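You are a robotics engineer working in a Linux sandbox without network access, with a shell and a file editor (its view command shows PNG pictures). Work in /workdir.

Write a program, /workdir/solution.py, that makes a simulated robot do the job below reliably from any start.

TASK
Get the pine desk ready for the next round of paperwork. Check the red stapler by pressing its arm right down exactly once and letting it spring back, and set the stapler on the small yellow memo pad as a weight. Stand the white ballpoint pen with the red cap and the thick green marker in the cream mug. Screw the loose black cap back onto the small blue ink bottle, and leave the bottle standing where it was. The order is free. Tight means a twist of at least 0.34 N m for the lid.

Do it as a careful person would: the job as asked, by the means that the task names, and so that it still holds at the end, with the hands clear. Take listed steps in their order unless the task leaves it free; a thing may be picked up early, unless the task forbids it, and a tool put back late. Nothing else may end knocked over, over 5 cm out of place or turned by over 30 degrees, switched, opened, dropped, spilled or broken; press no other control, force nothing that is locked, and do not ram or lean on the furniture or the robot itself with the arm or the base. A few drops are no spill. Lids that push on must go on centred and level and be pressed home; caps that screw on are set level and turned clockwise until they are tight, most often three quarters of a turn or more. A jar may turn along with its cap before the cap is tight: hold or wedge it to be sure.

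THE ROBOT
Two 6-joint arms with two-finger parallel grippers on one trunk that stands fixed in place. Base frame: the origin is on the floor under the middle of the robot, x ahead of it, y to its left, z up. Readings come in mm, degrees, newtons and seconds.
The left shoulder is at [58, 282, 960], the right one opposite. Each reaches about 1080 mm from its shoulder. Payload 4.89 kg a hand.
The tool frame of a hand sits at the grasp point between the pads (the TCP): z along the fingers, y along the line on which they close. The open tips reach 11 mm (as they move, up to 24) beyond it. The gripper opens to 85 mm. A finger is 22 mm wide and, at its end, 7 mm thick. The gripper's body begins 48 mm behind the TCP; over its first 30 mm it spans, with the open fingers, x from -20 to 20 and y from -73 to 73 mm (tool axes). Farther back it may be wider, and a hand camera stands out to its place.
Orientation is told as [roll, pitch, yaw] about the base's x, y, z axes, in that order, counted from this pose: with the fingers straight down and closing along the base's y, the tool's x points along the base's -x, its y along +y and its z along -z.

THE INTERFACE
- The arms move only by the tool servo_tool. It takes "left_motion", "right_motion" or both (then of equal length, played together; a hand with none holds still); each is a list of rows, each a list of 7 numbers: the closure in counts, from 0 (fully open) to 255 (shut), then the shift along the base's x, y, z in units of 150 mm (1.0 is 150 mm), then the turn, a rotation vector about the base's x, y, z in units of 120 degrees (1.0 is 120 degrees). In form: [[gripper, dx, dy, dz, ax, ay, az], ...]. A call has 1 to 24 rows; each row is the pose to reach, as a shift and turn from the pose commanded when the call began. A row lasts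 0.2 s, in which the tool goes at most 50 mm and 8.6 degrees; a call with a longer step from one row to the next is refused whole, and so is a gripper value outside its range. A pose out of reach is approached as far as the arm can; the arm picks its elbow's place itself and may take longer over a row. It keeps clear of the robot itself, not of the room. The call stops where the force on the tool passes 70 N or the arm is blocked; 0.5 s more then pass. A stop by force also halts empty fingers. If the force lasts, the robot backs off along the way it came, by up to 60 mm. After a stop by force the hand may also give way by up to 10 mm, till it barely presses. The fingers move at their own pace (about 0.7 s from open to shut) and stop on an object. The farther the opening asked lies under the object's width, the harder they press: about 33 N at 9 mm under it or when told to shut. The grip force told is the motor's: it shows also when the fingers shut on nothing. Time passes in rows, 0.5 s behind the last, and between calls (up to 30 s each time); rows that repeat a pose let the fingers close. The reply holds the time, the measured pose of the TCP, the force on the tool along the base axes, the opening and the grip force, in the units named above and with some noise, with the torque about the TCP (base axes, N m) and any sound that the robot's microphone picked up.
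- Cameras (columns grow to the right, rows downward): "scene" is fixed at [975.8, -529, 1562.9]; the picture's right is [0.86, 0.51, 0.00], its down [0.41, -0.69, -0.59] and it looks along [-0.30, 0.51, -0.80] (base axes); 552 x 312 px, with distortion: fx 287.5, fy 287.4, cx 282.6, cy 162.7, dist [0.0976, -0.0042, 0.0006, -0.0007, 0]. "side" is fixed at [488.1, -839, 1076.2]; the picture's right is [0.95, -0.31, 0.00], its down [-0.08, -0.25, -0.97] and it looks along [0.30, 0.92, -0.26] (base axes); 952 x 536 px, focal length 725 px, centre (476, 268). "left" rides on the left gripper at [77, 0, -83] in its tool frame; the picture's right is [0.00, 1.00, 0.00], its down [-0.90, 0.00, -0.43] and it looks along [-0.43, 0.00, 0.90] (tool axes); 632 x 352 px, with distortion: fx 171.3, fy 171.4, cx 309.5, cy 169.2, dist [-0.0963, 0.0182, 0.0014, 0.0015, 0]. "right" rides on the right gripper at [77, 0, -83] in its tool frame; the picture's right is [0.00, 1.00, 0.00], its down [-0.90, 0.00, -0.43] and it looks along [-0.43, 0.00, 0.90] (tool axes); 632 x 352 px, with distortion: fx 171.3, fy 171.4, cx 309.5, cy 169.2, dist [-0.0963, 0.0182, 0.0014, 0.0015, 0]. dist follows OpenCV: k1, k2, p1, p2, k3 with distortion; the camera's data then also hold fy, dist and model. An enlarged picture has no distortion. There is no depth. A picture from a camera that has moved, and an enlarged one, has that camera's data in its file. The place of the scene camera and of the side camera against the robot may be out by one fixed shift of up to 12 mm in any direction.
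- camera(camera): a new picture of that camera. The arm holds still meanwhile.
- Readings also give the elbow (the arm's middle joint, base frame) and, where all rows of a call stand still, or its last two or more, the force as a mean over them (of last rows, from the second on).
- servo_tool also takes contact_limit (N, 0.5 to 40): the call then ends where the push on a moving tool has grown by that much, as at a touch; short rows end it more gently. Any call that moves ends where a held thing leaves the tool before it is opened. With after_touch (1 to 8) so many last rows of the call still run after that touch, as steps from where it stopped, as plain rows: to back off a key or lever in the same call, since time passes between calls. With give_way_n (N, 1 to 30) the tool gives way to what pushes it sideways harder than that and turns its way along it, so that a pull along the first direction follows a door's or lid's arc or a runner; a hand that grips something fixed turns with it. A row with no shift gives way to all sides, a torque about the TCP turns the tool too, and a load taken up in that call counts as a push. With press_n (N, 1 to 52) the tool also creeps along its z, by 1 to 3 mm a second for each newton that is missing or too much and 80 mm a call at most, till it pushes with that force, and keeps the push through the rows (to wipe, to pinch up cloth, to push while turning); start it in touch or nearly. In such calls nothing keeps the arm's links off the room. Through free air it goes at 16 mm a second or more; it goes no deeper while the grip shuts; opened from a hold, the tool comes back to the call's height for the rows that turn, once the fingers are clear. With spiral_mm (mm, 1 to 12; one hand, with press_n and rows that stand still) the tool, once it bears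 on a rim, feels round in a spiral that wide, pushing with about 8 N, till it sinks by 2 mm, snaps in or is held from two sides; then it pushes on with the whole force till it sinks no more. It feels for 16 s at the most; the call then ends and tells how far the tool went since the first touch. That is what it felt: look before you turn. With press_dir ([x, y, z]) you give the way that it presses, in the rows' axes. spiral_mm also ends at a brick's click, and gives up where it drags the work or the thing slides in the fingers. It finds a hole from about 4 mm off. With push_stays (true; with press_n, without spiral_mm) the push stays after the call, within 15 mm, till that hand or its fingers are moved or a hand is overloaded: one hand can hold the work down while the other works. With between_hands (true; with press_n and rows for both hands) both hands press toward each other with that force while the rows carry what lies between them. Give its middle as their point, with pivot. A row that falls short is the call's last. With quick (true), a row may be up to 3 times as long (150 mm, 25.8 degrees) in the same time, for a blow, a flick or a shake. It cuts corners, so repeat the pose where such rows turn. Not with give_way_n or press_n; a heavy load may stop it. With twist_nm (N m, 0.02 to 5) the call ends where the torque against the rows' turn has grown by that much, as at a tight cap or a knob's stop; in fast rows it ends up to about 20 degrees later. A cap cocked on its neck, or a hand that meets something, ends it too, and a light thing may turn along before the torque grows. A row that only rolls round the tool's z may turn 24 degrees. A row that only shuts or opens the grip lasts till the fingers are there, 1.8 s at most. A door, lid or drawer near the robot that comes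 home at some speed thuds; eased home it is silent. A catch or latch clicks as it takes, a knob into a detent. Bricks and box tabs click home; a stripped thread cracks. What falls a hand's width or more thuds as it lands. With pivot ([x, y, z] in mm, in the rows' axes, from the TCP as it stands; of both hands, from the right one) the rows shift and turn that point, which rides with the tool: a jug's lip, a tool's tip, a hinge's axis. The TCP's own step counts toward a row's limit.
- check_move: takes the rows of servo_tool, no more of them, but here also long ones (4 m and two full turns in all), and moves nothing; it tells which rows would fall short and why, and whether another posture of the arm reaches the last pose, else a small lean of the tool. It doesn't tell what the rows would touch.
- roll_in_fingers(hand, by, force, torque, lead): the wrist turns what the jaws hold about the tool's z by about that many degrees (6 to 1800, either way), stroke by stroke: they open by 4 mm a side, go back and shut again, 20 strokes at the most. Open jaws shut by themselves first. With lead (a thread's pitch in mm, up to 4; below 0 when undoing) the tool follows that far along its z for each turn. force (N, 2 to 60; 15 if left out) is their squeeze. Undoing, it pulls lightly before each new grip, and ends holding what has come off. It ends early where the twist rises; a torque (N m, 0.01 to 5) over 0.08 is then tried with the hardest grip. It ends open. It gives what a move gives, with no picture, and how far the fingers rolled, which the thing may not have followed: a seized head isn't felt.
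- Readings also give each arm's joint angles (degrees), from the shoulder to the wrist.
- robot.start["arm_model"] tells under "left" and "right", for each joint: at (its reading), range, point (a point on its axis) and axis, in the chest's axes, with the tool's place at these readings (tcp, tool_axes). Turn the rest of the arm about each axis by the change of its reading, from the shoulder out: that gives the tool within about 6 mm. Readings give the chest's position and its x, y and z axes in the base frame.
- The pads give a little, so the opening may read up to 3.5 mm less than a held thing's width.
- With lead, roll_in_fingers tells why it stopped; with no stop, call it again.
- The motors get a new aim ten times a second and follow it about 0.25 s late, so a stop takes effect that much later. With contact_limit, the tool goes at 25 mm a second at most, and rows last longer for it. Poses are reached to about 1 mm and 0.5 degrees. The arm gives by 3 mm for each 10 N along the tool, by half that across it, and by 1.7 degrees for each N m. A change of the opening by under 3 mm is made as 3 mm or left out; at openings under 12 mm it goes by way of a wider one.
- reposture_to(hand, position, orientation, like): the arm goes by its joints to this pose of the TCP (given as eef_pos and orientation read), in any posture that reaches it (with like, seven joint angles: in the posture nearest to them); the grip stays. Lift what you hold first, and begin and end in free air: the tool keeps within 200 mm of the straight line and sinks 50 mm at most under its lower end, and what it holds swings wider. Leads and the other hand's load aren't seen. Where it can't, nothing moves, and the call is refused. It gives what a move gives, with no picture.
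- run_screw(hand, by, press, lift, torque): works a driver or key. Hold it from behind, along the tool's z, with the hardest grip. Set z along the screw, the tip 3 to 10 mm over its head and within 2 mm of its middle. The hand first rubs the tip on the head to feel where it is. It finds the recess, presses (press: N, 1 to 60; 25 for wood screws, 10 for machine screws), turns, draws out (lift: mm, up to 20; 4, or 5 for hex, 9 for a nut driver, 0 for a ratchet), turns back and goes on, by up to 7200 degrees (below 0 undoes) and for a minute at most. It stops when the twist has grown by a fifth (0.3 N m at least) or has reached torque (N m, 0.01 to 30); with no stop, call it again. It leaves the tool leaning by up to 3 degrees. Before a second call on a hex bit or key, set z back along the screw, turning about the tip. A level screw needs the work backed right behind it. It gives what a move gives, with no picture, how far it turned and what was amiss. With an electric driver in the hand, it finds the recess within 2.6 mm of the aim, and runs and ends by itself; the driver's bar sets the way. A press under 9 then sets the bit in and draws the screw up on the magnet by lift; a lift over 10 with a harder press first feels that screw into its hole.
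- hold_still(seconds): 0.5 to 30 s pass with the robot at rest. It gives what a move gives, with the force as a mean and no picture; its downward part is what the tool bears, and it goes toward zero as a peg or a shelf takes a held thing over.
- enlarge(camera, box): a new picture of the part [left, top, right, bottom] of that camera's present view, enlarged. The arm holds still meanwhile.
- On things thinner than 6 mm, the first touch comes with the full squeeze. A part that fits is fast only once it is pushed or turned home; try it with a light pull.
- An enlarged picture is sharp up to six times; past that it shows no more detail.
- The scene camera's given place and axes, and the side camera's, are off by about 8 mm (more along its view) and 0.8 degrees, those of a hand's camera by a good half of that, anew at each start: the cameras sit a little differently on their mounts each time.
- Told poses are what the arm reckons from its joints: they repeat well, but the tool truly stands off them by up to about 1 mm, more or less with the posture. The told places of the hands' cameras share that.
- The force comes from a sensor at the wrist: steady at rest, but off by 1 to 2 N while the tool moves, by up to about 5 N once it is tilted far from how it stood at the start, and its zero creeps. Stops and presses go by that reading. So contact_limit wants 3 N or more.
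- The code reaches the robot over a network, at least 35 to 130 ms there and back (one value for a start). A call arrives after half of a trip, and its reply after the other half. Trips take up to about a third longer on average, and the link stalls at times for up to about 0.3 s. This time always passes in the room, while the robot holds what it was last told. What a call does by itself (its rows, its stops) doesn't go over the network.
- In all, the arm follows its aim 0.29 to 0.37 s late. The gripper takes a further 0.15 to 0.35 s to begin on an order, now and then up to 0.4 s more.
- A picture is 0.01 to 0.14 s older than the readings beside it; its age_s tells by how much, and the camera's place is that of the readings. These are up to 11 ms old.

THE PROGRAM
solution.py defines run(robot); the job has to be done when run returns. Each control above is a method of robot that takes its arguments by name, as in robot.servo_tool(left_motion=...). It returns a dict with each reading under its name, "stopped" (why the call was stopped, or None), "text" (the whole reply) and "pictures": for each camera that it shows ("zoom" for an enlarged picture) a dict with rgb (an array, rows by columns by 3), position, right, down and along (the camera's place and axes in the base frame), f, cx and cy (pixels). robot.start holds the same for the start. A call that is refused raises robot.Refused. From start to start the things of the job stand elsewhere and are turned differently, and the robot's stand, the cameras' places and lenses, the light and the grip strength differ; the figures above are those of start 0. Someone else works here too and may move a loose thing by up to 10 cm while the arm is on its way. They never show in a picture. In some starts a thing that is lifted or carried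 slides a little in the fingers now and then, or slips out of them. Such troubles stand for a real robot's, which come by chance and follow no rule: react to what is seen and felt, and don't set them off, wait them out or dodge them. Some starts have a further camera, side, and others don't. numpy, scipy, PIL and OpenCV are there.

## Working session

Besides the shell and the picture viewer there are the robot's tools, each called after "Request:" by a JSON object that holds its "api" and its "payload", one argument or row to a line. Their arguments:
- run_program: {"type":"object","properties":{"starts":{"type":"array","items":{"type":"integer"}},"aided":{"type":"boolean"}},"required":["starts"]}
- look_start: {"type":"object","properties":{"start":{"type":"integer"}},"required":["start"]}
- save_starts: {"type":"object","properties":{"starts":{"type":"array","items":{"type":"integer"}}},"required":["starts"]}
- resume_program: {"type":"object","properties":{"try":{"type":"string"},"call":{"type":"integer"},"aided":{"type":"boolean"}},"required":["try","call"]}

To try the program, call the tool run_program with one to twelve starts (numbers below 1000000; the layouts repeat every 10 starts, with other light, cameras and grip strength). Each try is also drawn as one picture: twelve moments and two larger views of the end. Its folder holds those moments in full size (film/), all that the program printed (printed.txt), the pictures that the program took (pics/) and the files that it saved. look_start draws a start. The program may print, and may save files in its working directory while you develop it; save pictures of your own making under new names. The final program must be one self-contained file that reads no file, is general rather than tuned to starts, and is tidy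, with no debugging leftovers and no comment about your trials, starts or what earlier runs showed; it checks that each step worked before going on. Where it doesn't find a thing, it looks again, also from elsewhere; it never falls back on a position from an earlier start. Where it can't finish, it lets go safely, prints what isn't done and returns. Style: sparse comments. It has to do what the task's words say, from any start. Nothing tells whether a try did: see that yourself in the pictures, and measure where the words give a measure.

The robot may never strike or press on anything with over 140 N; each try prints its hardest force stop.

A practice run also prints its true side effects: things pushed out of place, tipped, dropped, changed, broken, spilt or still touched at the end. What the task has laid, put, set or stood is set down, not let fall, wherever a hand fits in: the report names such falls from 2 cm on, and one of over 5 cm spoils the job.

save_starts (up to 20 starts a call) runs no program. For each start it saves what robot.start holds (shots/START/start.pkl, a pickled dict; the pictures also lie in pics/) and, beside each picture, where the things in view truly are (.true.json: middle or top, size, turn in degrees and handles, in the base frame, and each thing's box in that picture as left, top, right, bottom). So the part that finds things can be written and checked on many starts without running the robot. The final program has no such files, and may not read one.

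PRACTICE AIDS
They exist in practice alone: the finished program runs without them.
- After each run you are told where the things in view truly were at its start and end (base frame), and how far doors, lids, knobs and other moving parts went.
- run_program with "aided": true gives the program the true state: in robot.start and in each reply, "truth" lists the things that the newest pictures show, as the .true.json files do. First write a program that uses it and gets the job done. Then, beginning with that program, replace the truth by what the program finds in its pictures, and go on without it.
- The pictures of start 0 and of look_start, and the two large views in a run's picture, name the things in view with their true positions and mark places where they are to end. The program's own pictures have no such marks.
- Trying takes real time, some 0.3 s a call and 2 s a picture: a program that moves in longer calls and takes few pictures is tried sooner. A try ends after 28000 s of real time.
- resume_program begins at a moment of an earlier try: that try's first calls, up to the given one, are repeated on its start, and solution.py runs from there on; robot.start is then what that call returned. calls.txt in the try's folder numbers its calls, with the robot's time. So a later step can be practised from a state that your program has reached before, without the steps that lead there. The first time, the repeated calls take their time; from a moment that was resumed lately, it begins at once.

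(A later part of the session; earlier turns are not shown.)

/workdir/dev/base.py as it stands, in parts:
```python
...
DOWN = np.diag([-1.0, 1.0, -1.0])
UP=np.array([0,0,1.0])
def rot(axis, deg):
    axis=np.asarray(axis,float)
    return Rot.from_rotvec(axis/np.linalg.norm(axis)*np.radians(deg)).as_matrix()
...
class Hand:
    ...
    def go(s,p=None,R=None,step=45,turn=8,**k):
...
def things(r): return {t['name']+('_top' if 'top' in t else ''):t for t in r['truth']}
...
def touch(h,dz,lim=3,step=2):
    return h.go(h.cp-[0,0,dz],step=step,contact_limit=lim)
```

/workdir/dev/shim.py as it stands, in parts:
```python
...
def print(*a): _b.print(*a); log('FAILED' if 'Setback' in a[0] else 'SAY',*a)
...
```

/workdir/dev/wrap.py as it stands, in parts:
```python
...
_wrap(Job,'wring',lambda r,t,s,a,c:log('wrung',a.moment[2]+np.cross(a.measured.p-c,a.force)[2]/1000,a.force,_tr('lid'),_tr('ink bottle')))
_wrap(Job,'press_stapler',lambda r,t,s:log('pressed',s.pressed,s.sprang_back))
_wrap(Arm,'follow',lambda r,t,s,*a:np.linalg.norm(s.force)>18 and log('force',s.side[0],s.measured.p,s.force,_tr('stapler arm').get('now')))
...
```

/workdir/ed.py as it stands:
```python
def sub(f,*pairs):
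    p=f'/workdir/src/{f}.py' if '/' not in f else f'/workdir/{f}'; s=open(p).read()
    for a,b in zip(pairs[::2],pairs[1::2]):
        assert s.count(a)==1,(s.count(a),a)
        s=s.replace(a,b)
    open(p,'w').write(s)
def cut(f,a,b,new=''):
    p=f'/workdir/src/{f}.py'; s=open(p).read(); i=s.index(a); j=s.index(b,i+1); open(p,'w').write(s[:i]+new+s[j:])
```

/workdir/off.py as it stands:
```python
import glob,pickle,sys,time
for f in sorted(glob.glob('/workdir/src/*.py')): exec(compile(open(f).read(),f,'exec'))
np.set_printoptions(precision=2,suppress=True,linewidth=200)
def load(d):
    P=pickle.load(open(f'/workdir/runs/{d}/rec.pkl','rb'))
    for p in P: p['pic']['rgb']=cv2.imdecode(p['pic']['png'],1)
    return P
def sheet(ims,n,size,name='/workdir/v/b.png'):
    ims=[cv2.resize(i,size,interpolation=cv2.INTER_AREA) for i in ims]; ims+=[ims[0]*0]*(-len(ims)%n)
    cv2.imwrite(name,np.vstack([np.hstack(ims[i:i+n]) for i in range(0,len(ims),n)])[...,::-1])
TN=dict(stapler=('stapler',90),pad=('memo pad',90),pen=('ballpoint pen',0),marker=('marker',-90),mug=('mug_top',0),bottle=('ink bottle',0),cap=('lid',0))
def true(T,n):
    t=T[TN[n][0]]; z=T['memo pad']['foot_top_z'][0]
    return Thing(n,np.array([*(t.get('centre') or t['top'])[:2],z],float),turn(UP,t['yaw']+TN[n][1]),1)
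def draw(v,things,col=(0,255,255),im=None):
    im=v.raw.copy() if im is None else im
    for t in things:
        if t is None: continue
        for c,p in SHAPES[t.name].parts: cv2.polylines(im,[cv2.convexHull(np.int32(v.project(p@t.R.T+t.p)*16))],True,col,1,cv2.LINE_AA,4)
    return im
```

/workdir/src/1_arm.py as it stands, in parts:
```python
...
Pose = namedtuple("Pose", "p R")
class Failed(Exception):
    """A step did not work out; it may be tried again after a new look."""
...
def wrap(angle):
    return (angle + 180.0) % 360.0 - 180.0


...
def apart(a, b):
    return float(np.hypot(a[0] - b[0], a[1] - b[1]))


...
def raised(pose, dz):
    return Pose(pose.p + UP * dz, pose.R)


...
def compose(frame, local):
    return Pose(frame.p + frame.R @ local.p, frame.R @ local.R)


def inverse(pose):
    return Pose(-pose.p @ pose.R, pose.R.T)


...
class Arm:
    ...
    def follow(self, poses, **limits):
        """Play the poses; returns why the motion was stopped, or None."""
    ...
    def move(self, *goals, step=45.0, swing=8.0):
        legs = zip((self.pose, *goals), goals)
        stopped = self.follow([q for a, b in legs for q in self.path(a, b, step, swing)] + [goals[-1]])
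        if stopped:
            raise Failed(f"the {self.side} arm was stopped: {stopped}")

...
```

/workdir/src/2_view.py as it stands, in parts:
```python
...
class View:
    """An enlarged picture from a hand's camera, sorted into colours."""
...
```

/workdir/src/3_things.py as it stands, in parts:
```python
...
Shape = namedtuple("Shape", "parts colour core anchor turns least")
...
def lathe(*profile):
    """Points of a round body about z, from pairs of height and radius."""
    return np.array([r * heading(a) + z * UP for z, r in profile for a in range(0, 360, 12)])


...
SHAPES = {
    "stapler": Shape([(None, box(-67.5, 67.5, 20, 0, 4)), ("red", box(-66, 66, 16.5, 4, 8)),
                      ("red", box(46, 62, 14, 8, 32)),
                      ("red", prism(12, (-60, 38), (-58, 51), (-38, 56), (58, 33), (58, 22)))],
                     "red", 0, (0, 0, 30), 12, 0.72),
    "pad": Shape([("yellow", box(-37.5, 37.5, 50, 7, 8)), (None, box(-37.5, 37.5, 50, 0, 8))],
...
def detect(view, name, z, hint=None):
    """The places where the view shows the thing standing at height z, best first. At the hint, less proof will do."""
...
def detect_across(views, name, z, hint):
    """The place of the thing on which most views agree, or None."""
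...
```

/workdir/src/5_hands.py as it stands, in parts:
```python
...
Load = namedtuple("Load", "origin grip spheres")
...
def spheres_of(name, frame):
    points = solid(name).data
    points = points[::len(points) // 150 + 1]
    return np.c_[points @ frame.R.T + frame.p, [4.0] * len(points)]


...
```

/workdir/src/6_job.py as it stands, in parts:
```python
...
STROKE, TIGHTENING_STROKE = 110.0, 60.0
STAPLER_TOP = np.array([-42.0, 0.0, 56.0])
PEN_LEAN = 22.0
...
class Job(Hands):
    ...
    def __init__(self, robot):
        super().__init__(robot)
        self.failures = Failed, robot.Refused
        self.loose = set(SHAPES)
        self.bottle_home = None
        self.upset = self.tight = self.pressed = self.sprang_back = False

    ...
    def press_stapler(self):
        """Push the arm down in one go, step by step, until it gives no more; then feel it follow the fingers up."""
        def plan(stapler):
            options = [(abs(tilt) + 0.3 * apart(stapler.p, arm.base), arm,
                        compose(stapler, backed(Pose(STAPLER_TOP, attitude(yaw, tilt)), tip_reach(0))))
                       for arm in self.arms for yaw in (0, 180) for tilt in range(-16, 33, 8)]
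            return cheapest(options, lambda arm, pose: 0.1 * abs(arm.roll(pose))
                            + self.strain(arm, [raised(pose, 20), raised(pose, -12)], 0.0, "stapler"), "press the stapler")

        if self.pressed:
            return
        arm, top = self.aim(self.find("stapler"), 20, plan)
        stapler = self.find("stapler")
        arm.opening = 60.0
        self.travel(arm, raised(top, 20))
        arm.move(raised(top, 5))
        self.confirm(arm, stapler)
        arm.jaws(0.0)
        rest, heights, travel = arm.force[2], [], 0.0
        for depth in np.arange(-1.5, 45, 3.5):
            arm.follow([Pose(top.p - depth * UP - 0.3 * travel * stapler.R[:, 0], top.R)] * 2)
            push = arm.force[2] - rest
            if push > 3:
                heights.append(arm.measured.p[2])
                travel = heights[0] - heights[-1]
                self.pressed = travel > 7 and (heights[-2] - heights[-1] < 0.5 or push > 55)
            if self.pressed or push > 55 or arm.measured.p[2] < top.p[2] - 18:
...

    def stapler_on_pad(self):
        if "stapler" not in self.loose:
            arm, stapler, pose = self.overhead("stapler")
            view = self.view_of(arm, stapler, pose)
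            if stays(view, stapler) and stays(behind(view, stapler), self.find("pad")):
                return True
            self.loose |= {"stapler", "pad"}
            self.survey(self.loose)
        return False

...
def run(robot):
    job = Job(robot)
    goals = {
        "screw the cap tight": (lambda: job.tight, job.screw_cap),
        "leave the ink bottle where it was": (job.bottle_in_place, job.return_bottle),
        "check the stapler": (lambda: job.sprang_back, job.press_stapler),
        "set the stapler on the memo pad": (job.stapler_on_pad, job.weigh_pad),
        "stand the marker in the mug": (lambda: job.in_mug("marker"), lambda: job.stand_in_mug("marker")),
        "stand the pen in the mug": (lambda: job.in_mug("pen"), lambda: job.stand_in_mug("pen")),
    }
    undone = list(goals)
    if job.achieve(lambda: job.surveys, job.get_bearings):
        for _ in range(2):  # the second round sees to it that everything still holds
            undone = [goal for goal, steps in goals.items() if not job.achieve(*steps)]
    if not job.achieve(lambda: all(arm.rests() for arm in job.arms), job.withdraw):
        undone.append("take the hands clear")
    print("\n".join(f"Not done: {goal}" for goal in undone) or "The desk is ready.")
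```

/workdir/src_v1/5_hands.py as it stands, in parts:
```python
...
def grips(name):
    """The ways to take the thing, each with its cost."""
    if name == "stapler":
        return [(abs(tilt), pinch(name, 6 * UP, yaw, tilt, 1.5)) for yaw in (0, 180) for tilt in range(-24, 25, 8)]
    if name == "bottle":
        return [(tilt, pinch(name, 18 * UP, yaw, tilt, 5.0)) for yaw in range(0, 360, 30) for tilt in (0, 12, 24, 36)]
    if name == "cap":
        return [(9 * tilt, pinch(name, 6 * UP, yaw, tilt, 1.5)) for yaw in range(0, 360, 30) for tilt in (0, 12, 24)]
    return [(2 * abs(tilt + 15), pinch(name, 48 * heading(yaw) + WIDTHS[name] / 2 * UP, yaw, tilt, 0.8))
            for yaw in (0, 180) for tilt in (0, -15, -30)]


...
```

View /workdir/v/b.png

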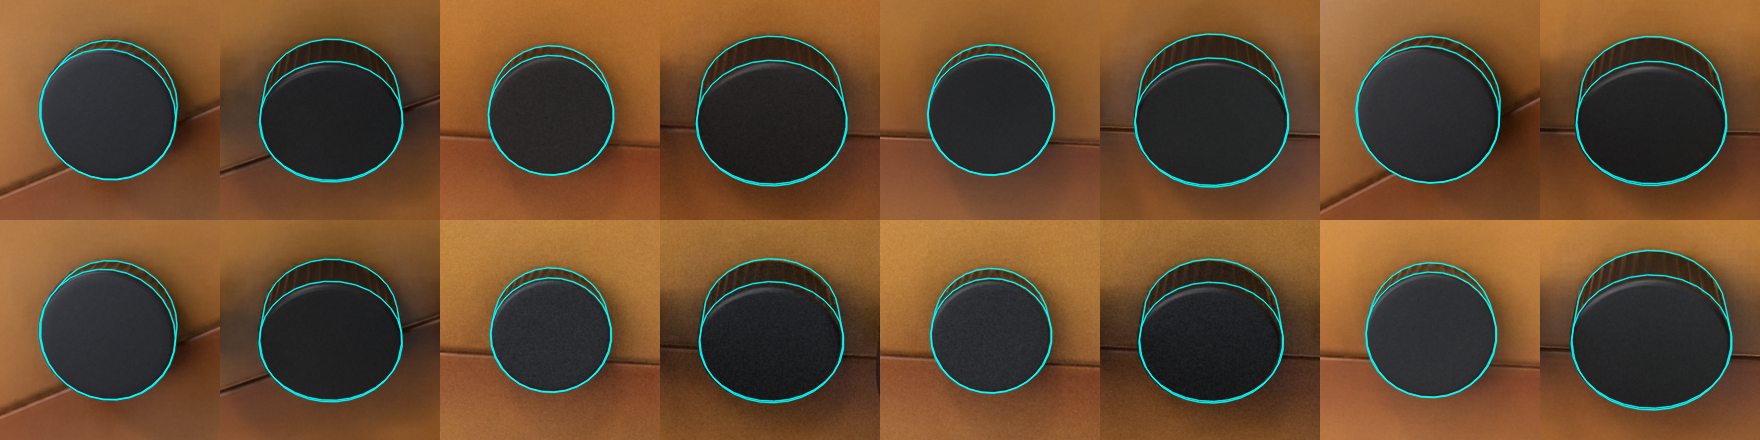

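```bash
cd /workdir && python3 - <<'E'
from ed import sub,cut
sub('3_things','''    "cap": Shape([("dark", lathe((0, 15), (11, 15)))], "dark", 7, (0, 0, 6), 1, 0.68),''','''    "cap": Shape([("dark", lathe((9, 15), (11, 14.5))), (None, lathe((0, 15), (10, 15)))],
                 "dark", 7, (0, 0, 8), 1, 0.78),''')
sub('5_hands','''        grip = compose(inverse(thing), arm.measured)
        arm.load = Load(thing, grip, spheres_of(name, inverse(grip)))
''','''        held = compose(inverse(arm.measured), thing)
        centred = Pose(held.p * [1, 0, 1], held.R)
        arm.load = Load(thing, inverse(centred), spheres_of(name, centred))
''')
sub('6_job','(5, 5, 8, 8, 11)','(7, 7, 10, 10, 10)')
E
cat > t11.py <<'E'
from off import *
from multiprocessing import Pool
def one(d):
    P=load(d); S=[p for p in P if p['tag']=='survey'][:10]
    cal={p['side']:(p['mount'],p['gain']) for p in P}
    if any(not np.any(c[0]) for c in cal.values()): return d,None
    V=[View(p['pic'],*cal[p['side']]) for p in S]; T=S[-1]['truth']; out={}
    for n in SHAPES:
        t=true(T,n); F=[f for v in V for f in detect(v,n,t.p[2])]
        good=[f.score for f in F if apart(f.p,t.p)<8]; bad=[f.score for f in F if apart(f.p,t.p)>=8]
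        b=detect_across(V,n,t.p[2],None)
        out[n]=(len(good),max(good,default=0),len(bad),max(bad,default=0),apart(b.p,t.p) if b else 999)
    return d,out
if __name__=='__main__':
  cv2.setNumThreads(1)
  for d,o in Pool(4).map(one,[d[5:] for a in sys.argv[1:] for d in sorted(glob.glob('runs/'+a))]):
    if o: print(d[4:].ljust(8),' '.join(f"{n[:3]} {a[0]}x{a[1]:.2f}"+(f"(!{a[2]}x{a[3]:.2f})" if a[2] else '')+(' ERR%.0f'%a[4] if a[4]>6 else '') for n,a in o.items()))
E
nproc; time python3 t11.py '013*' '015*'
```

```text
2
start2   sta 4x0.93(!1x0.77) pad 6x0.87 pen 4x0.90 mar 2x0.91 mug 4x0.97 bot 4x0.93 cap 7x0.99
start3   sta 4x0.94(!1x0.80) pad 6x0.87 pen 3x0.89(!1x0.54) mar 2x0.95(!1x0.72) mug 4x0.98(!1x0.88) bot 5x0.96 cap 7x0.98
start4   sta 4x0.94(!1x0.77) pad 5x0.87 pen 4x0.89 mar 1x0.92 mug 4x0.97(!2x0.84) bot 4x0.97 cap 7x0.99
start5   sta 6x0.99 pad 5x0.87 pen 4x0.91 mar 6x0.94 mug 4x0.97 bot 4x0.96 cap 4x0.98
start6   sta 4x0.93(!1x0.77) pad 5x0.88 pen 4x0.89 mar 6x0.91 mug 4x0.98 bot 3x0.95 cap 6x0.99
start7   sta 4x0.96(!1x0.73) pad 6x0.87 pen 4x0.87 mar 2x0.94(!1x0.78) mug 4x0.97(!1x0.84) bot 4x0.97 cap 6x1.00(!1x0.79)
start8   sta 6x0.95(!1x0.74) pad 6x0.87 pen 4x0.93 mar 5x0.93 mug 4x0.97(!1x0.79) bot 5x0.92 cap 6x0.99
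start9   sta 4x0.93(!1x0.73) pad 6x0.88 pen 4x0.90 mar 3x0.93(!1x0.75) mug 3x0.98 bot 3x0.96 cap 6x1.00
start0   sta 4x0.96(!1x0.74) pad 6x0.88 pen 4x0.87 mar 4x0.95 mug 4x0.97(!2x0.84) bot 4x0.96 cap 6x1.00
start1   sta 4x0.95(!1x0.76) pad 6x0.87 pen 3x0.88(!1x0.51) mar 4x0.94 mug 4x0.97(!1x0.87) bot 7x0.94 cap 4x0.99
real	0m36.775s
user	1m11.130s
sys	0m0.724s
```

```bash
cd /workdir && sed -i 's/if apart(f.p,t.p)>=8\]/if apart(f.p,t.p)>=40]/; s/Pool(4)/Pool(2)/' t11.py && python3 t11.py '013*' '015*' | grep '!'; python3 - <<'E'
from ed import sub,cut
sub('5_hands','''        outward = (140 if arm is self.right else 0) - 50 * (self.surveys % 3)
''','''        outward = ((150, 210, 80) if arm is self.right else (0, -50, -100))[self.surveys % 3]
''')
E
./mk
```

```text
start2   sta 4x0.93(!1x0.77) pad 6x0.87 pen 4x0.90 mar 2x0.91 mug 4x0.97 bot 4x0.93 cap 7x0.99
start3   sta 4x0.94(!1x0.80) pad 6x0.87 pen 3x0.89(!1x0.54) mar 2x0.95(!1x0.72) mug 4x0.98 bot 5x0.96 cap 7x0.98
start4   sta 4x0.94(!1x0.77) pad 5x0.87 pen 4x0.89 mar 1x0.92 mug 4x0.97(!1x0.84) bot 4x0.97 cap 7x0.99
start6   sta 4x0.93(!1x0.77) pad 5x0.88 pen 4x0.89 mar 6x0.91 mug 4x0.98 bot 3x0.95 cap 6x0.99
start7   sta 4x0.96(!1x0.73) pad 6x0.87 pen 4x0.87 mar 2x0.94 mug 4x0.97(!1x0.84) bot 4x0.97 cap 6x1.00(!1x0.79)
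start8   sta 6x0.95(!1x0.74) pad 6x0.87 pen 4x0.93 mar 5x0.93 mug 4x0.97 bot 5x0.92 cap 6x0.99
start9   sta 4x0.93(!1x0.73) pad 6x0.88 pen 4x0.90 mar 3x0.93 mug 3x0.98 bot 3x0.96 cap 6x1.00
start0   sta 4x0.96(!1x0.74) pad 6x0.88 pen 4x0.87 mar 4x0.95 mug 4x0.97(!2x0.84) bot 4x0.96 cap 6x1.00
start1   sta 4x0.95(!1x0.76) pad 6x0.87 pen 3x0.88(!1x0.51) mar 4x0.94 mug 4x0.97 bot 7x0.94 cap 4x0.99
```

Request:
{"api": "run_program", "payload": {
  "starts": [12,19,13,14],
  "aided": true
}}

```text
start 12: the program ran to its end; ended at 730 s after 475 calls; force stops 0; side effects: none; picture: runs/017_start12/film.png
truly, at the start (base frame, mm): stapler arm middle [905.0, -22.0, 786.0], turned to -0.0 degrees (shut 0.0, open 7.0); stapler middle [911.0, -22.0, 767.0], turned -93.0 degrees; memo pad middle [941.0, 146.0, 754.0], turned -93.0 degrees; ballpoint pen middle [795.0, -125.0, 754.0], turned 87.0 degrees; mug top [840.0, -219.0, 757.0], turned -93.0 degrees; marker middle [817.0, -610.0, 757.0], turned 70.0 degrees; ink bottle middle [898.0, 385.0, 776.0], turned -133.0 degrees; mug middle [839.0, -236.0, 797.0], turned -93.0 degrees; blue phone stand back rest middle [1029.0, -315.0, 800.0], turned to 27.0 degrees (shut 10.0, open 84.0); blue phone stand middle [1029.0, -315.0, 757.0], turned -108.0 degrees; keyboard number pad zero key middle [1070.0, -180.0, 770.0], slid to -0.0 (shut 0.0, open 3.0); keyboard right key middle [1072.0, -145.0, 770.0], slid to -0.0 (shut 0.0, open 3.0); lid middle [809.0, 114.0, 755.0], turned -93.0 degrees; keyboard number pad three key middle [1087.0, -219.0, 770.0], slid to -0.0 (shut 0.0, open 3.0); keyboard number pad two key middle [1088.0, -200.0, 770.0], slid to -0.0 (shut 0.0, open 3.0); keyboard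 down key middle [1073.0, -126.0, 770.0], slid to -0.0 (shut 0.0, open 3.0)
truly, at the end (base frame, mm): stapler arm middle [938.0, 137.0, 794.0], turned to -0.0 degrees (shut 0.0, open 7.0); stapler middle [942.0, 143.0, 775.0], turned -33.0 degrees; memo pad middle [942.0, 146.0, 754.0], turned -93.0 degrees; ballpoint pen middle [852.0, -233.0, 819.0], turned 5.0 degrees; mug top [840.0, -219.0, 757.0], turned -93.0 degrees; marker middle [850.0, -218.0, 819.0], turned 88.0 degrees; ink bottle middle [898.0, 383.0, 776.0], turned -136.0 degrees; mug middle [839.0, -236.0, 797.0], turned -93.0 degrees; lid middle [898.0, 383.0, 801.0], turned 65.0 degrees
truly, parts that move: stapler arm turns from 0 (shut) to 7 (open) degrees: -0 at the start, -0 to 7.3 on the way, -0 at the end; blue phone stand back rest turns from 10 (shut) to 84 (open) degrees: 27 at the start, 27 to 27 on the way, 27 at the end; keyboard number pad zero key slides from 0 (shut) to 3 (open) mm: -0 at the start, -0 to -0 on the way, -0 at the end; keyboard right key slides from 0 (shut) to 3 (open) mm: -0 at the start, -0 to -0 on the way, -0 at the end; keyboard number pad three key slides from 0 (shut) to 3 (open) mm: -0 at the start, -0 to -0 on the way, -0 at the end; keyboard number pad two key slides from 0 (shut) to 3 (open) mm: -0 at the start, -0 to -0 on the way, -0 at the end; keyboard down key slides from 0 (shut) to 3 (open) mm: -0 at the start, -0 to -0 on the way, -0 at the end; mouse left button slides from 0 (shut) to 2 (open) mm: -0 at the start, -0 to -0 on the way, -0 at the end
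Setback: the stapler's arm did not come to its stop
Setback: the stapler's arm did not come to its stop
Setback: the stapler's arm did not come to its stop
Setback: the stapler's arm did not come to its stop
Setback: the stapler's arm did not come to its stop
Setback: the stapler's arm did not come to its stop
The desk is ready.

start 19: the program ran to its end; ended at 730 s after 466 calls; force stops 0; side effects: none; picture: runs/017_start19/film.png
truly, at the start (base frame, mm): stapler arm middle [871.0, 24.0, 793.0], turned to -0.0 degrees (shut 0.0, open 7.0); stapler middle [877.0, 24.0, 773.0], turned -93.0 degrees; memo pad middle [906.0, 193.0, 760.0], turned -93.0 degrees; ballpoint pen middle [762.0, -79.0, 761.0], turned 87.0 degrees; mug top [808.0, -173.0, 763.0], turned -93.0 degrees; marker middle [743.0, -536.0, 764.0], turned 71.0 degrees; ink bottle middle [887.0, 413.0, 783.0], turned -44.0 degrees; lid middle [774.0, 159.0, 762.0], turned -93.0 degrees; mug middle [807.0, -191.0, 804.0], turned -93.0 degrees; green phone stand back rest middle [1015.0, 275.0, 807.0], turned to 27.0 degrees (shut 10.0, open 84.0); green phone stand middle [1015.0, 275.0, 763.0], turned -93.0 degrees; tape dispenser middle [831.0, 661.0, 788.0], turned 177.0 degrees; keyboard control key middle [1055.0, 217.0, 776.0], slid to -0.0 (shut 0.0, open 3.0)
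truly, at the end (base frame, mm): stapler arm middle [904.0, 185.0, 801.0], turned to -0.0 degrees (shut 0.0, open 7.0); stapler middle [907.0, 190.0, 781.0], turned -32.0 degrees; memo pad middle [907.0, 193.0, 760.0], turned -93.0 degrees; ballpoint pen middle [820.0, -187.0, 826.0], turned 15.0 degrees; mug top [808.0, -173.0, 763.0], turned -93.0 degrees; marker middle [818.0, -171.0, 825.0], turned 89.0 degrees; ink bottle middle [887.0, 413.0, 783.0], turned -71.0 degrees; mug middle [807.0, -191.0, 804.0], turned -93.0 degrees; lid middle [887.0, 413.0, 807.0], turned 39.0 degrees
truly, parts that move: stapler arm turns from 0 (shut) to 7 (open) degrees: -0 at the start, -0 to 7.3 on the way, -0 at the end; green phone stand back rest turns from 10 (shut) to 84 (open) degrees: 27 at the start, 27 to 27 on the way, 27 at the end; keyboard control key slides from 0 (shut) to 3 (open) mm: -0 at the start, -0 to -0 on the way, -0 at the end; mouse left button slides from 0 (shut) to 2 (open) mm: -0 at the start, -0 to -0 on the way, -0 at the end; mouse right button slides from 0 (shut) to 2 (open) mm: -0 at the start, -0 to -0 on the way, -0 at the end; blue phone stand back rest turns from 10 (shut) to 84 (open) degrees: 27 at the start, 27 to 27 on the way, 27 at the end; memo holder jaw turns from 0 (shut) to 25 (open) degrees: -0 at the start, -0 to -0 on the way, -0 at the end; pine desk right first drawer slides from 0 (shut) to 400 (open) mm: 0 at the start, 0 to 0 on the way, 0 at the end
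Setback: the stapler is no longer under the hand
Setback: the stapler's arm did not come to its stop
Setback: the stapler's arm did not come to its stop
Setback: the stapler's arm did not come to its stop
Setback: the stapler's arm did not come to its stop
Setback: the stapler's arm did not come to its stop
The desk is ready.

start 13: the program ran to its end; ended at 295 s after 171 calls; force stops 0; side effects: none; picture: runs/017_start13/film.png
truly, at the start (base frame, mm): stapler arm middle [882.0, -78.0, 789.0], turned to -0.0 degrees (shut 0.0, open 7.0); stapler middle [888.0, -79.0, 770.0], turned -97.0 degrees; memo pad middle [928.0, 87.0, 757.0], turned -97.0 degrees; ballpoint pen middle [766.0, -175.0, 757.0], turned 83.0 degrees; mug top [806.0, -271.0, 760.0], turned -97.0 degrees; marker middle [815.0, -573.0, 760.0], turned 9.0 degrees; ink bottle middle [834.0, 265.0, 779.0], turned -176.0 degrees; mug middle [803.0, -289.0, 800.0], turned -97.0 degrees; lid middle [794.0, 63.0, 758.0], turned -97.0 degrees
truly, at the end (base frame, mm): stapler arm middle [930.0, 94.0, 797.0], turned to -0.0 degrees (shut 0.0, open 7.0); stapler middle [930.0, 88.0, 778.0], turned 173.0 degrees; memo pad middle [928.0, 87.0, 757.0], turned -97.0 degrees; ballpoint pen middle [821.0, -269.0, 821.0], turned 40.0 degrees; mug top [806.0, -271.0, 760.0], turned -97.0 degrees; marker middle [811.0, -262.0, 822.0], turned 139.0 degrees; ink bottle middle [836.0, 266.0, 779.0], turned 178.0 degrees; mug middle [803.0, -289.0, 800.0], turned -97.0 degrees; lid middle [836.0, 266.0, 804.0], turned 86.0 degrees
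truly, parts that move: stapler arm turns from 0 (shut) to 7 (open) degrees: -0 at the start, -0 to 7.3 on the way, -0 at the end; blue phone stand back rest turns from 10 (shut) to 84 (open) degrees: 27 at the start, 27 to 27 on the way, 27 at the end; mouse left button slides from 0 (shut) to 2 (open) mm: -0 at the start, -0 to -0 on the way, -0 at the end; mouse right button slides from 0 (shut) to 2 (open) mm: -0 at the start, -0 to -0 on the way, -0 at the end; memo holder jaw turns from 0 (shut) to 25 (open) degrees: -0 at the start, -0 to -0 on the way, -0 at the end; answering machine page key slides from 0 (shut) to 2 (open) mm: -0 at the start, -0 to -0 on the way, -0 at the end; keyboard number pad zero key slides from 0 (shut) to 3 (open) mm: -0 at the start, -0 to -0 on the way, -0 at the end; keyboard right key slides from 0 (shut) to 3 (open) mm: -0 at the start, -0 to -0 on the way, -0 at the end
The desk is ready.

start 14: the program ran to its end; ended at 354 s after 196 calls; force stops 0; side effects: none; picture: runs/017_start14/film.png
truly, at the start (base frame, mm): stapler arm middle [886.0, -35.0, 786.0], turned to -0.0 degrees (shut 0.0, open 7.0); stapler middle [893.0, -35.0, 767.0], turned -91.0 degrees; memo pad middle [917.0, 135.0, 754.0], turned -91.0 degrees; ballpoint pen middle [780.0, -141.0, 755.0], turned 89.0 degrees; mug top [828.0, -233.0, 757.0], turned -91.0 degrees; marker middle [744.0, -610.0, 757.0], turned -18.0 degrees; ink bottle middle [802.0, 390.0, 776.0], turned -75.0 degrees; mug middle [827.0, -251.0, 797.0], turned -91.0 degrees; lid middle [786.0, 98.0, 755.0], turned -91.0 degrees; tape dispenser middle [830.0, 601.0, 781.0], turned 179.0 degrees; tape roll middle [831.0, 638.0, 790.0], turned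 -91.0 degrees; green phone stand back rest middle [1023.0, 219.0, 800.0], turned to 27.0 degrees (shut 10.0, open 84.0); letter middle [972.0, 570.0, 803.0], turned -1.0 degrees; letter middle [972.0, 580.0, 811.0], turned -1.0 degrees; letter middle [973.0, 590.0, 818.0], turned -1.0 degrees; green phone stand middle [1024.0, 219.0, 757.0], turned -91.0 degrees
truly, at the end (base frame, mm): stapler arm middle [912.0, 130.0, 794.0], turned to -0.0 degrees (shut 0.0, open 7.0); stapler middle [916.0, 135.0, 775.0], turned -31.0 degrees; memo pad middle [917.0, 135.0, 754.0], turned -91.0 degrees; ballpoint pen middle [838.0, -243.0, 818.0], turned -37.0 degrees; mug top [828.0, -233.0, 757.0], turned -91.0 degrees; marker middle [842.0, -230.0, 821.0], turned -91.0 degrees; ink bottle middle [803.0, 391.0, 776.0], turned -84.0 degrees; lid middle [803.0, 391.0, 801.0], turned 61.0 degrees; mug middle [827.0, -251.0, 797.0], turned -91.0 degrees
truly, parts that move: stapler arm turns from 0 (shut) to 7 (open) degrees: -0 at the start, -0 to 7.3 on the way, -0 at the end; green phone stand back rest turns from 10 (shut) to 84 (open) degrees: 27 at the start, 27 to 27 on the way, 27 at the end; blue phone stand back rest turns from 10 (shut) to 84 (open) degrees: 27 at the start, 27 to 27 on the way, 27 at the end; mouse left button slides from 0 (shut) to 2 (open) mm: -0 at the start, -0 to -0 on the way, -0 at the end; mouse right button slides from 0 (shut) to 2 (open) mm: -0 at the start, -0 to -0 on the way, -0 at the end; keyboard number pad zero key slides from 0 (shut) to 3 (open) mm: -0 at the start, -0 to -0 on the way, -0 at the end; keyboard number pad three key slides from 0 (shut) to 3 (open) mm: -0 at the start, -0 to -0 on the way, -0 at the end; keyboard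 number pad two key slides from 0 (shut) to 3 (open) mm: -0 at the start, -0 to -0 on the way, -0 at the end
The desk is ready.
```

```bash
cd /workdir && ./ev 017_start12 "force|inspect.*stapler|FAILED|EVENT" 110 | awk -F'[][ ]' '$2>100' | head -20; ./ev 017_start19 "force|inspect.*stapler|FAILED|EVENT" 110 | awk -F'[][ ]' '$2>100' | head -18
```

```text
[110 199] inspect r [ 927 -120 909] y-3 t8 stapler [-0.3 1.2 -0.1] 0 s0.94 cpu0.2
[120 210] force r [864.5 -17.6 824.1] [-5.7 -3.1 19.4] 2.3
[121 211] force r [864.2 -17.8 822.9] [-6.6 -3.2 22.7] 2.9
[122 212] force r [863.5 -17.5 821.8] [-8.7 -4. 27.6] 3.6
[123 213] force r [863.4 -17.5 820.8] [-10.3 -4.8 30.9] 4.1
[124 214] force r [863.2 -17.5 819.8] [-11.3 -5.2 34.6] 4.7
[125 215] force r [862.7 -17.8 818.8] [-11.3 -4.3 39. ] 5.3
[126 216] force r [862.6 -17.4 817.6] [-12.7 -5.1 42.6] 6
[127 217] force r [862. -17.2 816.6] [-13.7 -5.4 47.3] 6.7
[128 218] force r [862.1 -17.4 815.6] [-15. -6. 50.8] 7.3
[128 218] FAILED Setback: the staplers arm did not come to its stop
[129 219] force r [862.1 -17.4 815.6] [-14.6 -5.8 50.8] 7.3
[156 266] inspect r [ 927 -102 909] y-3 t8 stapler [-0.3 0.9 -0.1] 0 s0.95 cpu0.2
[166 277] force r [865. -18.5 823.9] [-5. -2.5 19.2] 2.4
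[167 278] force r [864.7 -18.6 823. ] [-6.2 -3.2 22.9] 2.9
[168 279] force r [864.4 -18.4 821.9] [-8.3 -4.1 27.5] 3.6
[169 280] force r [864.1 -18.2 820.7] [-10.2 -4.7 31.4] 4.2
[170 281] force r [863.8 -18.3 819.8] [-11.8 -5.1 36.3] 4.8
[171 282] force r [863.6 -18.1 818.7] [-13.7 -6.2 39.8] 5.4
[172 283] force r [863.2 -18.1 818. ] [-15.2 -6.6 42.9] 5.9
[115 204] inspect l [897 27 915] y0 t15 stapler [ 0.3 -0.2 -0.3] -0 s0.99 cpu0.2
[117 207] EVENT moved stapler [877, 24, 773] [ 46. -38. 0.] yaw -4 tilt 0 last seen 116
[118 207] FAILED Setback: the stapler is no longer under the hand
[119 208] EVENT moved stapler [923, -14, 773] [ 13. -12. 0.] yaw -1 tilt 0 last seen 118
[146 253] inspect r [ 892 -101 1005] y-8 t8 stapler [ 3.2 0.7 -0.3] -0 s0.96 cpu0.2
[156 264] force r [893.1 -17.7 831.6] [-6. -2.3 21.7] 2.2
[157 265] force r [893. -17.8 830.7] [-6.8 -2.2 24.7] 2.7
[158 266] force r [892.7 -17.8 829.7] [-9. -3.3 29.5] 3.3
[159 267] force r [892.5 -17.6 829. ] [-9.9 -3.3 32.8] 3.8
[160 268] force r [892. -17.7 827.9] [-9.2 -2.9 37.1] 4.4
[161 270] force r [891.8 -17.6 827. ] [-10.5 -3.8 40.1] 4.9
[162 271] force r [891.5 -17.3 826.3] [-12.9 -4.2 44.7] 5.5
[163 272] force r [891.1 -17.4 825. ] [-15. -5.3 50.1] 6.2
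[164 273] force r [891.1 -17.4 824.1] [-15.8 -5.7 53.4] 6.8
[164 273] FAILED Setback: the staplers arm did not come to its stop
[165 274] force r [891.2 -17.3 824.1] [-15.7 -5.7 53.3] 6.8
[192 320] inspect r [ 915 -140 955] y-8 t8 stapler [ 1.9 1.5 -0.3] -0 s0.93 cpu0.2
[202 331] force r [892.8 -17.5 831.5] [-4.2 -2.2 20.7] 2.2
```

```bash
cd /workdir && for d in runs/013* ; do echo -n "$d "; grep -E "press .*now': 7.3" $d/log.txt | head -1 | cut -c1-60; done; for d in runs/015* runs/017*; do echo -n "$d "; grep -E "force .* 7.3$" $d/log.txt | head -1 | cut -c1-80; done; cat dev/base.py | head -70; python3 - <<'E'
import json,glob
for t in json.load(open(glob.glob('/workdir/shots/19/pics/*scene.true.json')[0]))['things'] if 0 else []: pass
import pickle
P=pickle.load(open('/workdir/runs/017_start19/rec.pkl','rb')); print(P[5]['truth']['stapler arm']); print(P[5]['truth']['stapler'])
E
```

```text
runs/013_start2 [150 255] press 12.98 [-5.7 -3.2 37.3] {'centre': [963.0, -6
runs/013_start3 [102 175] press 10.7 [-14.2  -3.3  46.4] {'centre': [882.0, 
runs/013_start4 [128 209] press 11.3 [-12.7  -5.5  38.4] {'centre': [885.0, 
runs/013_start5 [94 167] press 11.5 [-10.9   4.4  36.1] {'centre': [847.0, 1
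runs/013_start6 [142 218] press 12.77 [-9.3 -1.6 33.4] {'centre': [906.0, -3
runs/013_start7 [140 216] press 12.2 [-16.   -5.4  53.2] {'centre': [847.0, 
runs/013_start8 [124 205] press 11.9 [-18.7   7.2  55.4] {'centre': [886.0, 
runs/013_start9 [143 229] press 11.5 [-14.5   6.4  45. ] {'centre': [870.0, 
runs/015_start0 [95 179] force r [803.9 -31.7 816.4] [-11.8  -4.8  34.1] 7.3
runs/015_start1 [123 223] force r [ 817.3 -106.9  823.6] [-13.2  -4.5  39.2] 7.3
runs/017_start12 [128 218] force r [862.1 -17.4 815.6] [-15.   -6.   50.8] 7.3
runs/017_start13 [97 176] force r [844.6 -72.9 821.3] [-13.3  -4.7  38.6] 7.3
runs/017_start14 [121 227] force r [847.8 -32.3 818.3] [-12.5  -5.1  38.3] 7.3
runs/017_start19 [449 705] force l [882.3 150.6 831.2] [-6.8  2.  54.6] 7.3
import pickle
import numpy as np, cv2
from scipy.spatial.transform import Rotation as Rot
DOWN = np.diag([-1.0, 1.0, -1.0])
UP=np.array([0,0,1.0])
def rot(axis, deg):
    axis=np.asarray(axis,float)
    return Rot.from_rotvec(axis/np.linalg.norm(axis)*np.radians(deg)).as_matrix()
def ori(r,p,y): return Rot.from_euler('xyz',[r,p,y],degrees=True).as_matrix()@DOWN
PICS=[]
class Hand:
    def __init__(s,robot,side,grip=0):
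        s.robot=robot; s.side=side; s.grip=grip; s.read(robot.start); s.sync()
    def sync(s): s.cp=s.p.copy(); s.cR=s.R.copy()
    def read(s,r):
        s.r=r
        s.p=np.array(r[s.side+'_eef_pos'],float); s.R=ori(*r[s.side+'_orientation'])
        s.f=np.array(r[s.side+'_contact_force']); s.m=np.array(r[s.side+'_moment']); s.w=r[s.side+'_width']; s.q=r[s.side+'_joint angles']
        return r
    def show(s,tag=''):
        r=s.r
        extra=[l for l in r['text'].split('\n') if not l.startswith(('left_','right_','chest','clock'))]
        print(tag,r['clock'],s.p,r[s.side+'_orientation'],'F',s.f,'M',s.m,'w',s.w,r[s.side+'_finger_force'],[e[:110] for e in extra if 'joints allow' not in e],s.q)
    def rows(s,rows,**k):
        return s.read(s.robot.servo_tool(**{s.side+'_motion':[[float(v) for v in r] for r in rows]},**k))
    def go(s,p=None,R=None,step=45,turn=8,**k):
        p=s.cp if p is None else np.array(p,float); R=s.cR if R is None else R
        while True:
            d=p-s.cp; v=np.degrees(Rot.from_matrix(R@s.cR.T).as_rotvec())
            n=int(max(1,np.ceil(np.linalg.norm(d)/step),np.ceil(np.linalg.norm(v)/turn)))
            r=s.rows([[s.grip,*(d*i/n/150),*(v*i/n/120)] for i in range(1,min(n,24)+1)],**k)
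            t=min(n,24)/n; s.cp=s.cp+d*t; s.cR=Rot.from_rotvec(np.radians(v*t)).as_matrix()@s.cR
            if r['stopped']: s.sync()
            if n<=24 or r['stopped']: return r
    def jaw(s,g):
        s.grip=g; return s.rows([[g,0,0,0,0,0,0]])
    def pic(s,tag=''):
        r=s.robot.camera(camera=s.side); p=dict(r['pictures'][s.side],tag=tag,side=s.side,p=s.p,R=s.R,truth=r.get('truth')); PICS.append(p); return p
def proj(c,P):
    d=np.asarray(P,float)-c['position']; x=d@c['right']/(d@c['along']); y=d@c['down']/(d@c['along'])
    if 'dist' in c:
        k1,k2,p1,p2,k3=c['dist']; r2=x*x+y*y; g=1+k1*r2+k2*r2*r2
        x,y=x*g+2*p1*x*y+p2*(r2+2*x*x),y*g+p1*(r2+2*y*y)+2*p2*x*y
    return np.stack([c['f']*x+c['cx'],c.get('fy',c['f'])*y+c['cy']],-1)
def zoom(robot,cam,c,P,rad,tag=''):
    u,v=proj(c,P); h=c['f']*rad/np.linalg.norm(np.array(P)-c['position'])
    H,W=c['rgb'].shape[:2]
    box=[int(max(0,u-h)),int(max(0,v-h)),int(min(W,u+h)),int(min(H,v+h))]
    try: r=robot.enlarge(camera=cam,box=box)
    except robot.Refused as e: print('refused',box,e); return
    z=dict(r['pictures']['zoom'],tag=tag,side=cam); PICS.append(z)
    print(tag,box,{k:(v if k!='rgb' else v.shape) for k,v in z.items()}); return z
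def things(r): return {t['name']+('_top' if 'top' in t else ''):t for t in r['truth']}
def dump(): pickle.dump(PICS,open('pics.pkl','wb'))
_log=open('log.txt','w')
import builtins
def print(*a): builtins.print(*a,file=_log,flush=True)
def cnt(w): return int(round(255-3*w))
def tr(h,*names):
    T=things(h.r); print('     ',[(n,{k:v for k,v in T[n].items() if k not in('name','box','size','handles','moves','axis','pivot','shut_open')}) for n in names if n in T])
def touch(h,dz,lim=3,step=2):
    return h.go(h.cp-[0,0,dz],step=step,contact_limit=lim)
{'name': 'stapler arm', 'centre': [871.0, 24.0, 793.0], 'handles': [[833.0, 26.0, 811.0]], 'moves': 'turns', 'axis': [-0.05, -1.0, 0.0], 'pivot': [929.0, 21.0, 780.0], 'now': -0.0, 'shut_open': [0.0, 7.0]}
{'name': 'stapler', 'centre': [877.0, 24.0, 773.0], 'size': [40.0, 135.0, 34.0], 'yaw': -93.0, 'tilt': 0, 'foot_top_z': [756.0, 790.0]}
```

```bash
cd /workdir && cat > dev/e9.py <<'E'
np.set_printoptions(precision=1,suppress=True)
def run(robot):
    h=Hand(robot,'left',255)
    def frame():
        t=things(h.r)['stapler']; return np.array([*t['centre'][:2],t['foot_top_z'][0]]),rot(UP,t['yaw']+90)
    def at(x,z,yaw,tilt):
        c,Q=frame(); R=Q@rot(UP,yaw)@rot([0,1,0],-tilt)@DOWN
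        return c+Q@[x,0,z]-23.7*R[:,2],R
    h.go(*at(-50,90,0,0)); h.go(); h.go(*at(-50,70,0,0)); h.go()
    for yaw,tilt,xs in((0,0,(-78,-74,-70,-66,-62,-58,-54,-50,-42)),(0,16,(-54,-50,-46,-42,-34))):
      for x in xs:
        h.go(*at(x,64,yaw,tilt)); r=touch(h,22); c,Q=frame(); print(yaw,tilt,x,(h.p+23.7*h.R[:,2]-c)@Q,bool(r['stopped']),h.f); h.go(*at(x,64,yaw,tilt))
    for x,yaw,tilt in((-42,0,0),(-62,0,0),(-66,0,0),(-46,0,24)):
        h.go(*at(x,66,yaw,tilt)); p,R=at(x,52,yaw,tilt); h.go(p,R); print('press',x,yaw,tilt)
        for i in range(14):
            h.go(h.cp+[h.f[0]/8,h.f[1]/8,-5]); c,Q=frame(); now=things(h.r)['stapler arm']['now']
            if i%3==0 or now>6.5: print('   ',(h.p+23.7*h.R[:,2]-c)@Q,h.f,now,things(h.r)['stapler']['tilt'])
            if now>7.2 or h.f[2]>60: break
        h.go(*at(x,66,yaw,tilt),step=10)
E
cat dev/base.py dev/e9.py > solution.py
```

```text
(no output)
```

Request:
{"api": "run_program", "payload": {
  "starts": [19],
  "aided": true
}}

```text
start 19: the program ran to its end; ended at 101 s after 89 calls; force stops 0; side effects: none; picture: runs/018_start19/film.png
truly, at the start (base frame, mm): stapler arm middle [871.0, 24.0, 793.0], turned to -0.0 degrees (shut 0.0, open 7.0); stapler middle [877.0, 24.0, 773.0], turned -93.0 degrees; memo pad middle [906.0, 193.0, 760.0], turned -93.0 degrees; ballpoint pen middle [762.0, -79.0, 761.0], turned 87.0 degrees; mug top [808.0, -173.0, 763.0], turned -93.0 degrees; marker middle [743.0, -536.0, 764.0], turned 71.0 degrees; ink bottle middle [887.0, 413.0, 783.0], turned -44.0 degrees; lid middle [774.0, 159.0, 762.0], turned -93.0 degrees; mug middle [807.0, -191.0, 804.0], turned -93.0 degrees; green phone stand back rest middle [1015.0, 275.0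, 807.0], turned to 27.0 degrees (shut 10.0, open 84.0); green phone stand middle [1015.0, 275.0, 763.0], turned -93.0 degrees; tape dispenser middle [831.0, 661.0, 788.0], turned 177.0 degrees; keyboard control key middle [1055.0, 217.0, 776.0], slid to -0.0 (shut 0.0, open 3.0)
truly, at the end (base frame, mm): stapler arm middle [872.0, 24.0, 793.0], turned to -0.0 degrees (shut 0.0, open 7.0); stapler middle [878.0, 24.0, 773.0], turned -93.0 degrees; memo pad middle [906.0, 193.0, 760.0], turned -93.0 degrees; ballpoint pen middle [762.0, -79.0, 761.0], turned 87.0 degrees; mug top [808.0, -173.0, 763.0], turned -93.0 degrees; marker middle [743.0, -536.0, 764.0], turned 71.0 degrees; ink bottle middle [887.0, 413.0, 783.0], turned -44.0 degrees; lid middle [774.0, 159.0, 762.0], turned -93.0 degrees; mug middle [807.0, -191.0, 804.0], turned -93.0 degrees; keyboard left key middle [1042.0, -59.0, 776.0], slid to -0.0 (shut 0.0, open 3.0); keyboard space key middle [1050.0, 103.0, 776.0], slid to -0.0 (shut 0.0, open 3.0); keyboard down key middle [1041.0, -78.0, 776.0], slid to -0.0 (shut 0.0, open 3.0); keyboard dash key middle [1066.0, 12.0, 776.0], slid to -0.0 (shut 0.0, open 3.0); keyboard stop key middle [1067.0, 31.0, 776.0], slid to -0.0 (shut 0.0, open 3.0); keyboard comma key middle [1068.0, 50.0, 776.0], slid to -0.0 (shut 0.0, open 3.0); keyboard m key middle [1069.0, 69.0, 776.0], slid to -0.0 (shut 0.0, open 3.0)
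truly, parts that move: stapler arm turns from 0 (shut) to 7 (open) degrees: -0 at the start, -0 to 7.3 on the way, -0 at the end; green phone stand back rest turns from 10 (shut) to 84 (open) degrees: 27 at the start, 27 to 27 on the way, 27 at the end; keyboard control key slides from 0 (shut) to 3 (open) mm: -0 at the start, -0 to -0 on the way, -0 at the end; keyboard left key slides from 0 (shut) to 3 (open) mm: -0 at the start, -0 to -0 on the way, -0 at the end; keyboard space key slides from 0 (shut) to 3 (open) mm: -0 at the start, -0 to -0 on the way, -0 at the end; keyboard down key slides from 0 (shut) to 3 (open) mm: -0 at the start, -0 to -0 on the way, -0 at the end; keyboard dash key slides from 0 (shut) to 3 (open) mm: -0 at the start, -0 to -0 on the way, -0 at the end; keyboard stop key slides from 0 (shut) to 3 (open) mm: -0 at the start, -0 to -0 on the way, -0 at the end
```

```bash
cd /workdir && ./lg
```

```text
/workdir/runs/018_start19
0 0 -78 [-77.9 -0.1 42.2] False [-0.4 0.4 0.2]
0 0 -74 [-74.1 -0.2 42.1] False [-0.2 0. -0.1]
0 0 -70 [-70.1 -0.1 52.6] True [-0.2 0.2 0.5]
0 0 -66 [-65.8 0.1 53.3] True [-0.2 0.2 0.8]
0 0 -62 [-61.6 0.2 53.4] True [-0.4 -0.3 0.9]
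0 0 -58 [-58.6 -0.1 53.9] True [-0.3 0. 0.9]
0 0 -54 [-54.5 -0.1 54.2] True [-1.2 0.7 1.6]
0 0 -50 [-49.7 -0.3 54.4] True [-0.1 0.1 0.7]
0 0 -42 [-41.8 -0.2 55.7] True [-0.4 -0.3 1. ]
0 16 -54 [-53.6 0.7 54.3] True [0.3 0.9 1.3]
0 16 -50 [-49.8 -0.2 55.4] True [-0.2 0.5 0.7]
0 16 -46 [-46.3 0.6 55.9] True [-0.1 0.8 1. ]
0 16 -42 [-42.7 -0.7 56.3] True [0. 0.3 1.2]
0 16 -34 [-33.6 0. 57.2] True [0.2 1. 1. ]
press -42 0 0
 [-41.8 -0.1 54.6] [-2.9 0. 12.9] 0.5 0
 [-44.5 -0.1 49.6] [-8.2 2.4 31.7] 3.5 0
 [-45.5 -0.2 45. ] [-8.8 2.1 48.9] 6.5 0
 [-45.9 -0.1 43.5] [-9. 0.9 54.7] 7.3 0
press -62 0 0
 [-62.7 0.2 52.5] [-4. 1.1 10.2] 0.5 0
 [-63.7 0.2 46.4] [-7.4 1.9 25.7] 3.6 0
 [-64.8 0.1 40.2] [-5.9 0.6 40.4] 6.9 0
 [-65.2 0.1 39.2] [-8.3 1.7 47.8] 7.3 0
press -66 0 0
 [-66. 0.2 51.8] [-2.6 1.1 10.3] 0.6 0
 [-67. -0. 45.6] [-6.2 1.3 25.8] 3.7 0
 [-68.3 -0. 39.2] [-7.4 2.7 39.9] 7 0
 [-68.4 -0. 38.6] [-9.6 4.1 47.4] 7.3 0
press -46 0 24
 [-46.2 -0.3 55. ] [-1.9 1. 13.1] 1.3 0
 [-47.4 -0.2 48.6] [-4.3 2.6 28.8] 4.5 0
 [-48.1 -0.1 44.6] [-3.5 1.8 37.9] 6.6 0
 [-48.4 -0.2 43.3] [-5.2 2.4 44.1] 7.3 0
```

```bash
cd /workdir && python3 - <<'E'
from ed import sub,cut
sub('6_job','STAPLER_TOP = np.array([-42.0, 0.0, 56.0])','STAPLER_NOSE = np.array([-59.0, 0.0, 54.0])','Pose(STAPLER_TOP,','Pose(STAPLER_NOSE,',
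'self.pressed = self.sprang_back = False','self.pressed = self.checked = False','job.sprang_back','job.checked',
'range(-16, 33, 8)]','range(-24, 25, 8)]',
'''        """Push the arm down in one go, step by step, until it gives no more; then feel it follow the fingers up."""
''','')
cut('6_job','        rest, heights, travel =','    def stapler_on_pad','''        self.push_once(arm)
        arm.move(raised(top, 20), step=10.0)

    def push_once(self, arm):
        """Push the stapler's arm down, step by step, until it gives no more; then feel it follow the fingers up."""
        rest, start, touches = arm.force, arm.pose, []
        push, stalled = np.zeros(3), False
        while not stalled and np.linalg.norm(push) < 60 and arm.measured.p[2] > start.p[2] - 26:
            stopped = arm.follow([Pose(arm.pose.p + [*push[:2] / 8, -4.0], start.R)] * 2)
            push = arm.force - rest
            if push[2] > 3:
                touches.append(arm.measured.p)
                self.pressed |= touches[0][2] - touches[-1][2] > 8
                stalled = self.pressed and touches[-2][2] - touches[-1][2] < 0.5
            if stopped:
                break
        if not stalled:
            raise Failed("the stapler's arm did not come to its stop")
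        arm.move(Pose(touches[0] - 4 * UP, start.R), step=10.0)
        self.checked = arm.force[2] - rest[2] > 1.5

''')
sub('dev/wrap.py','s.sprang_back','s.checked')
E
./mk
```

```text
(no output)
```

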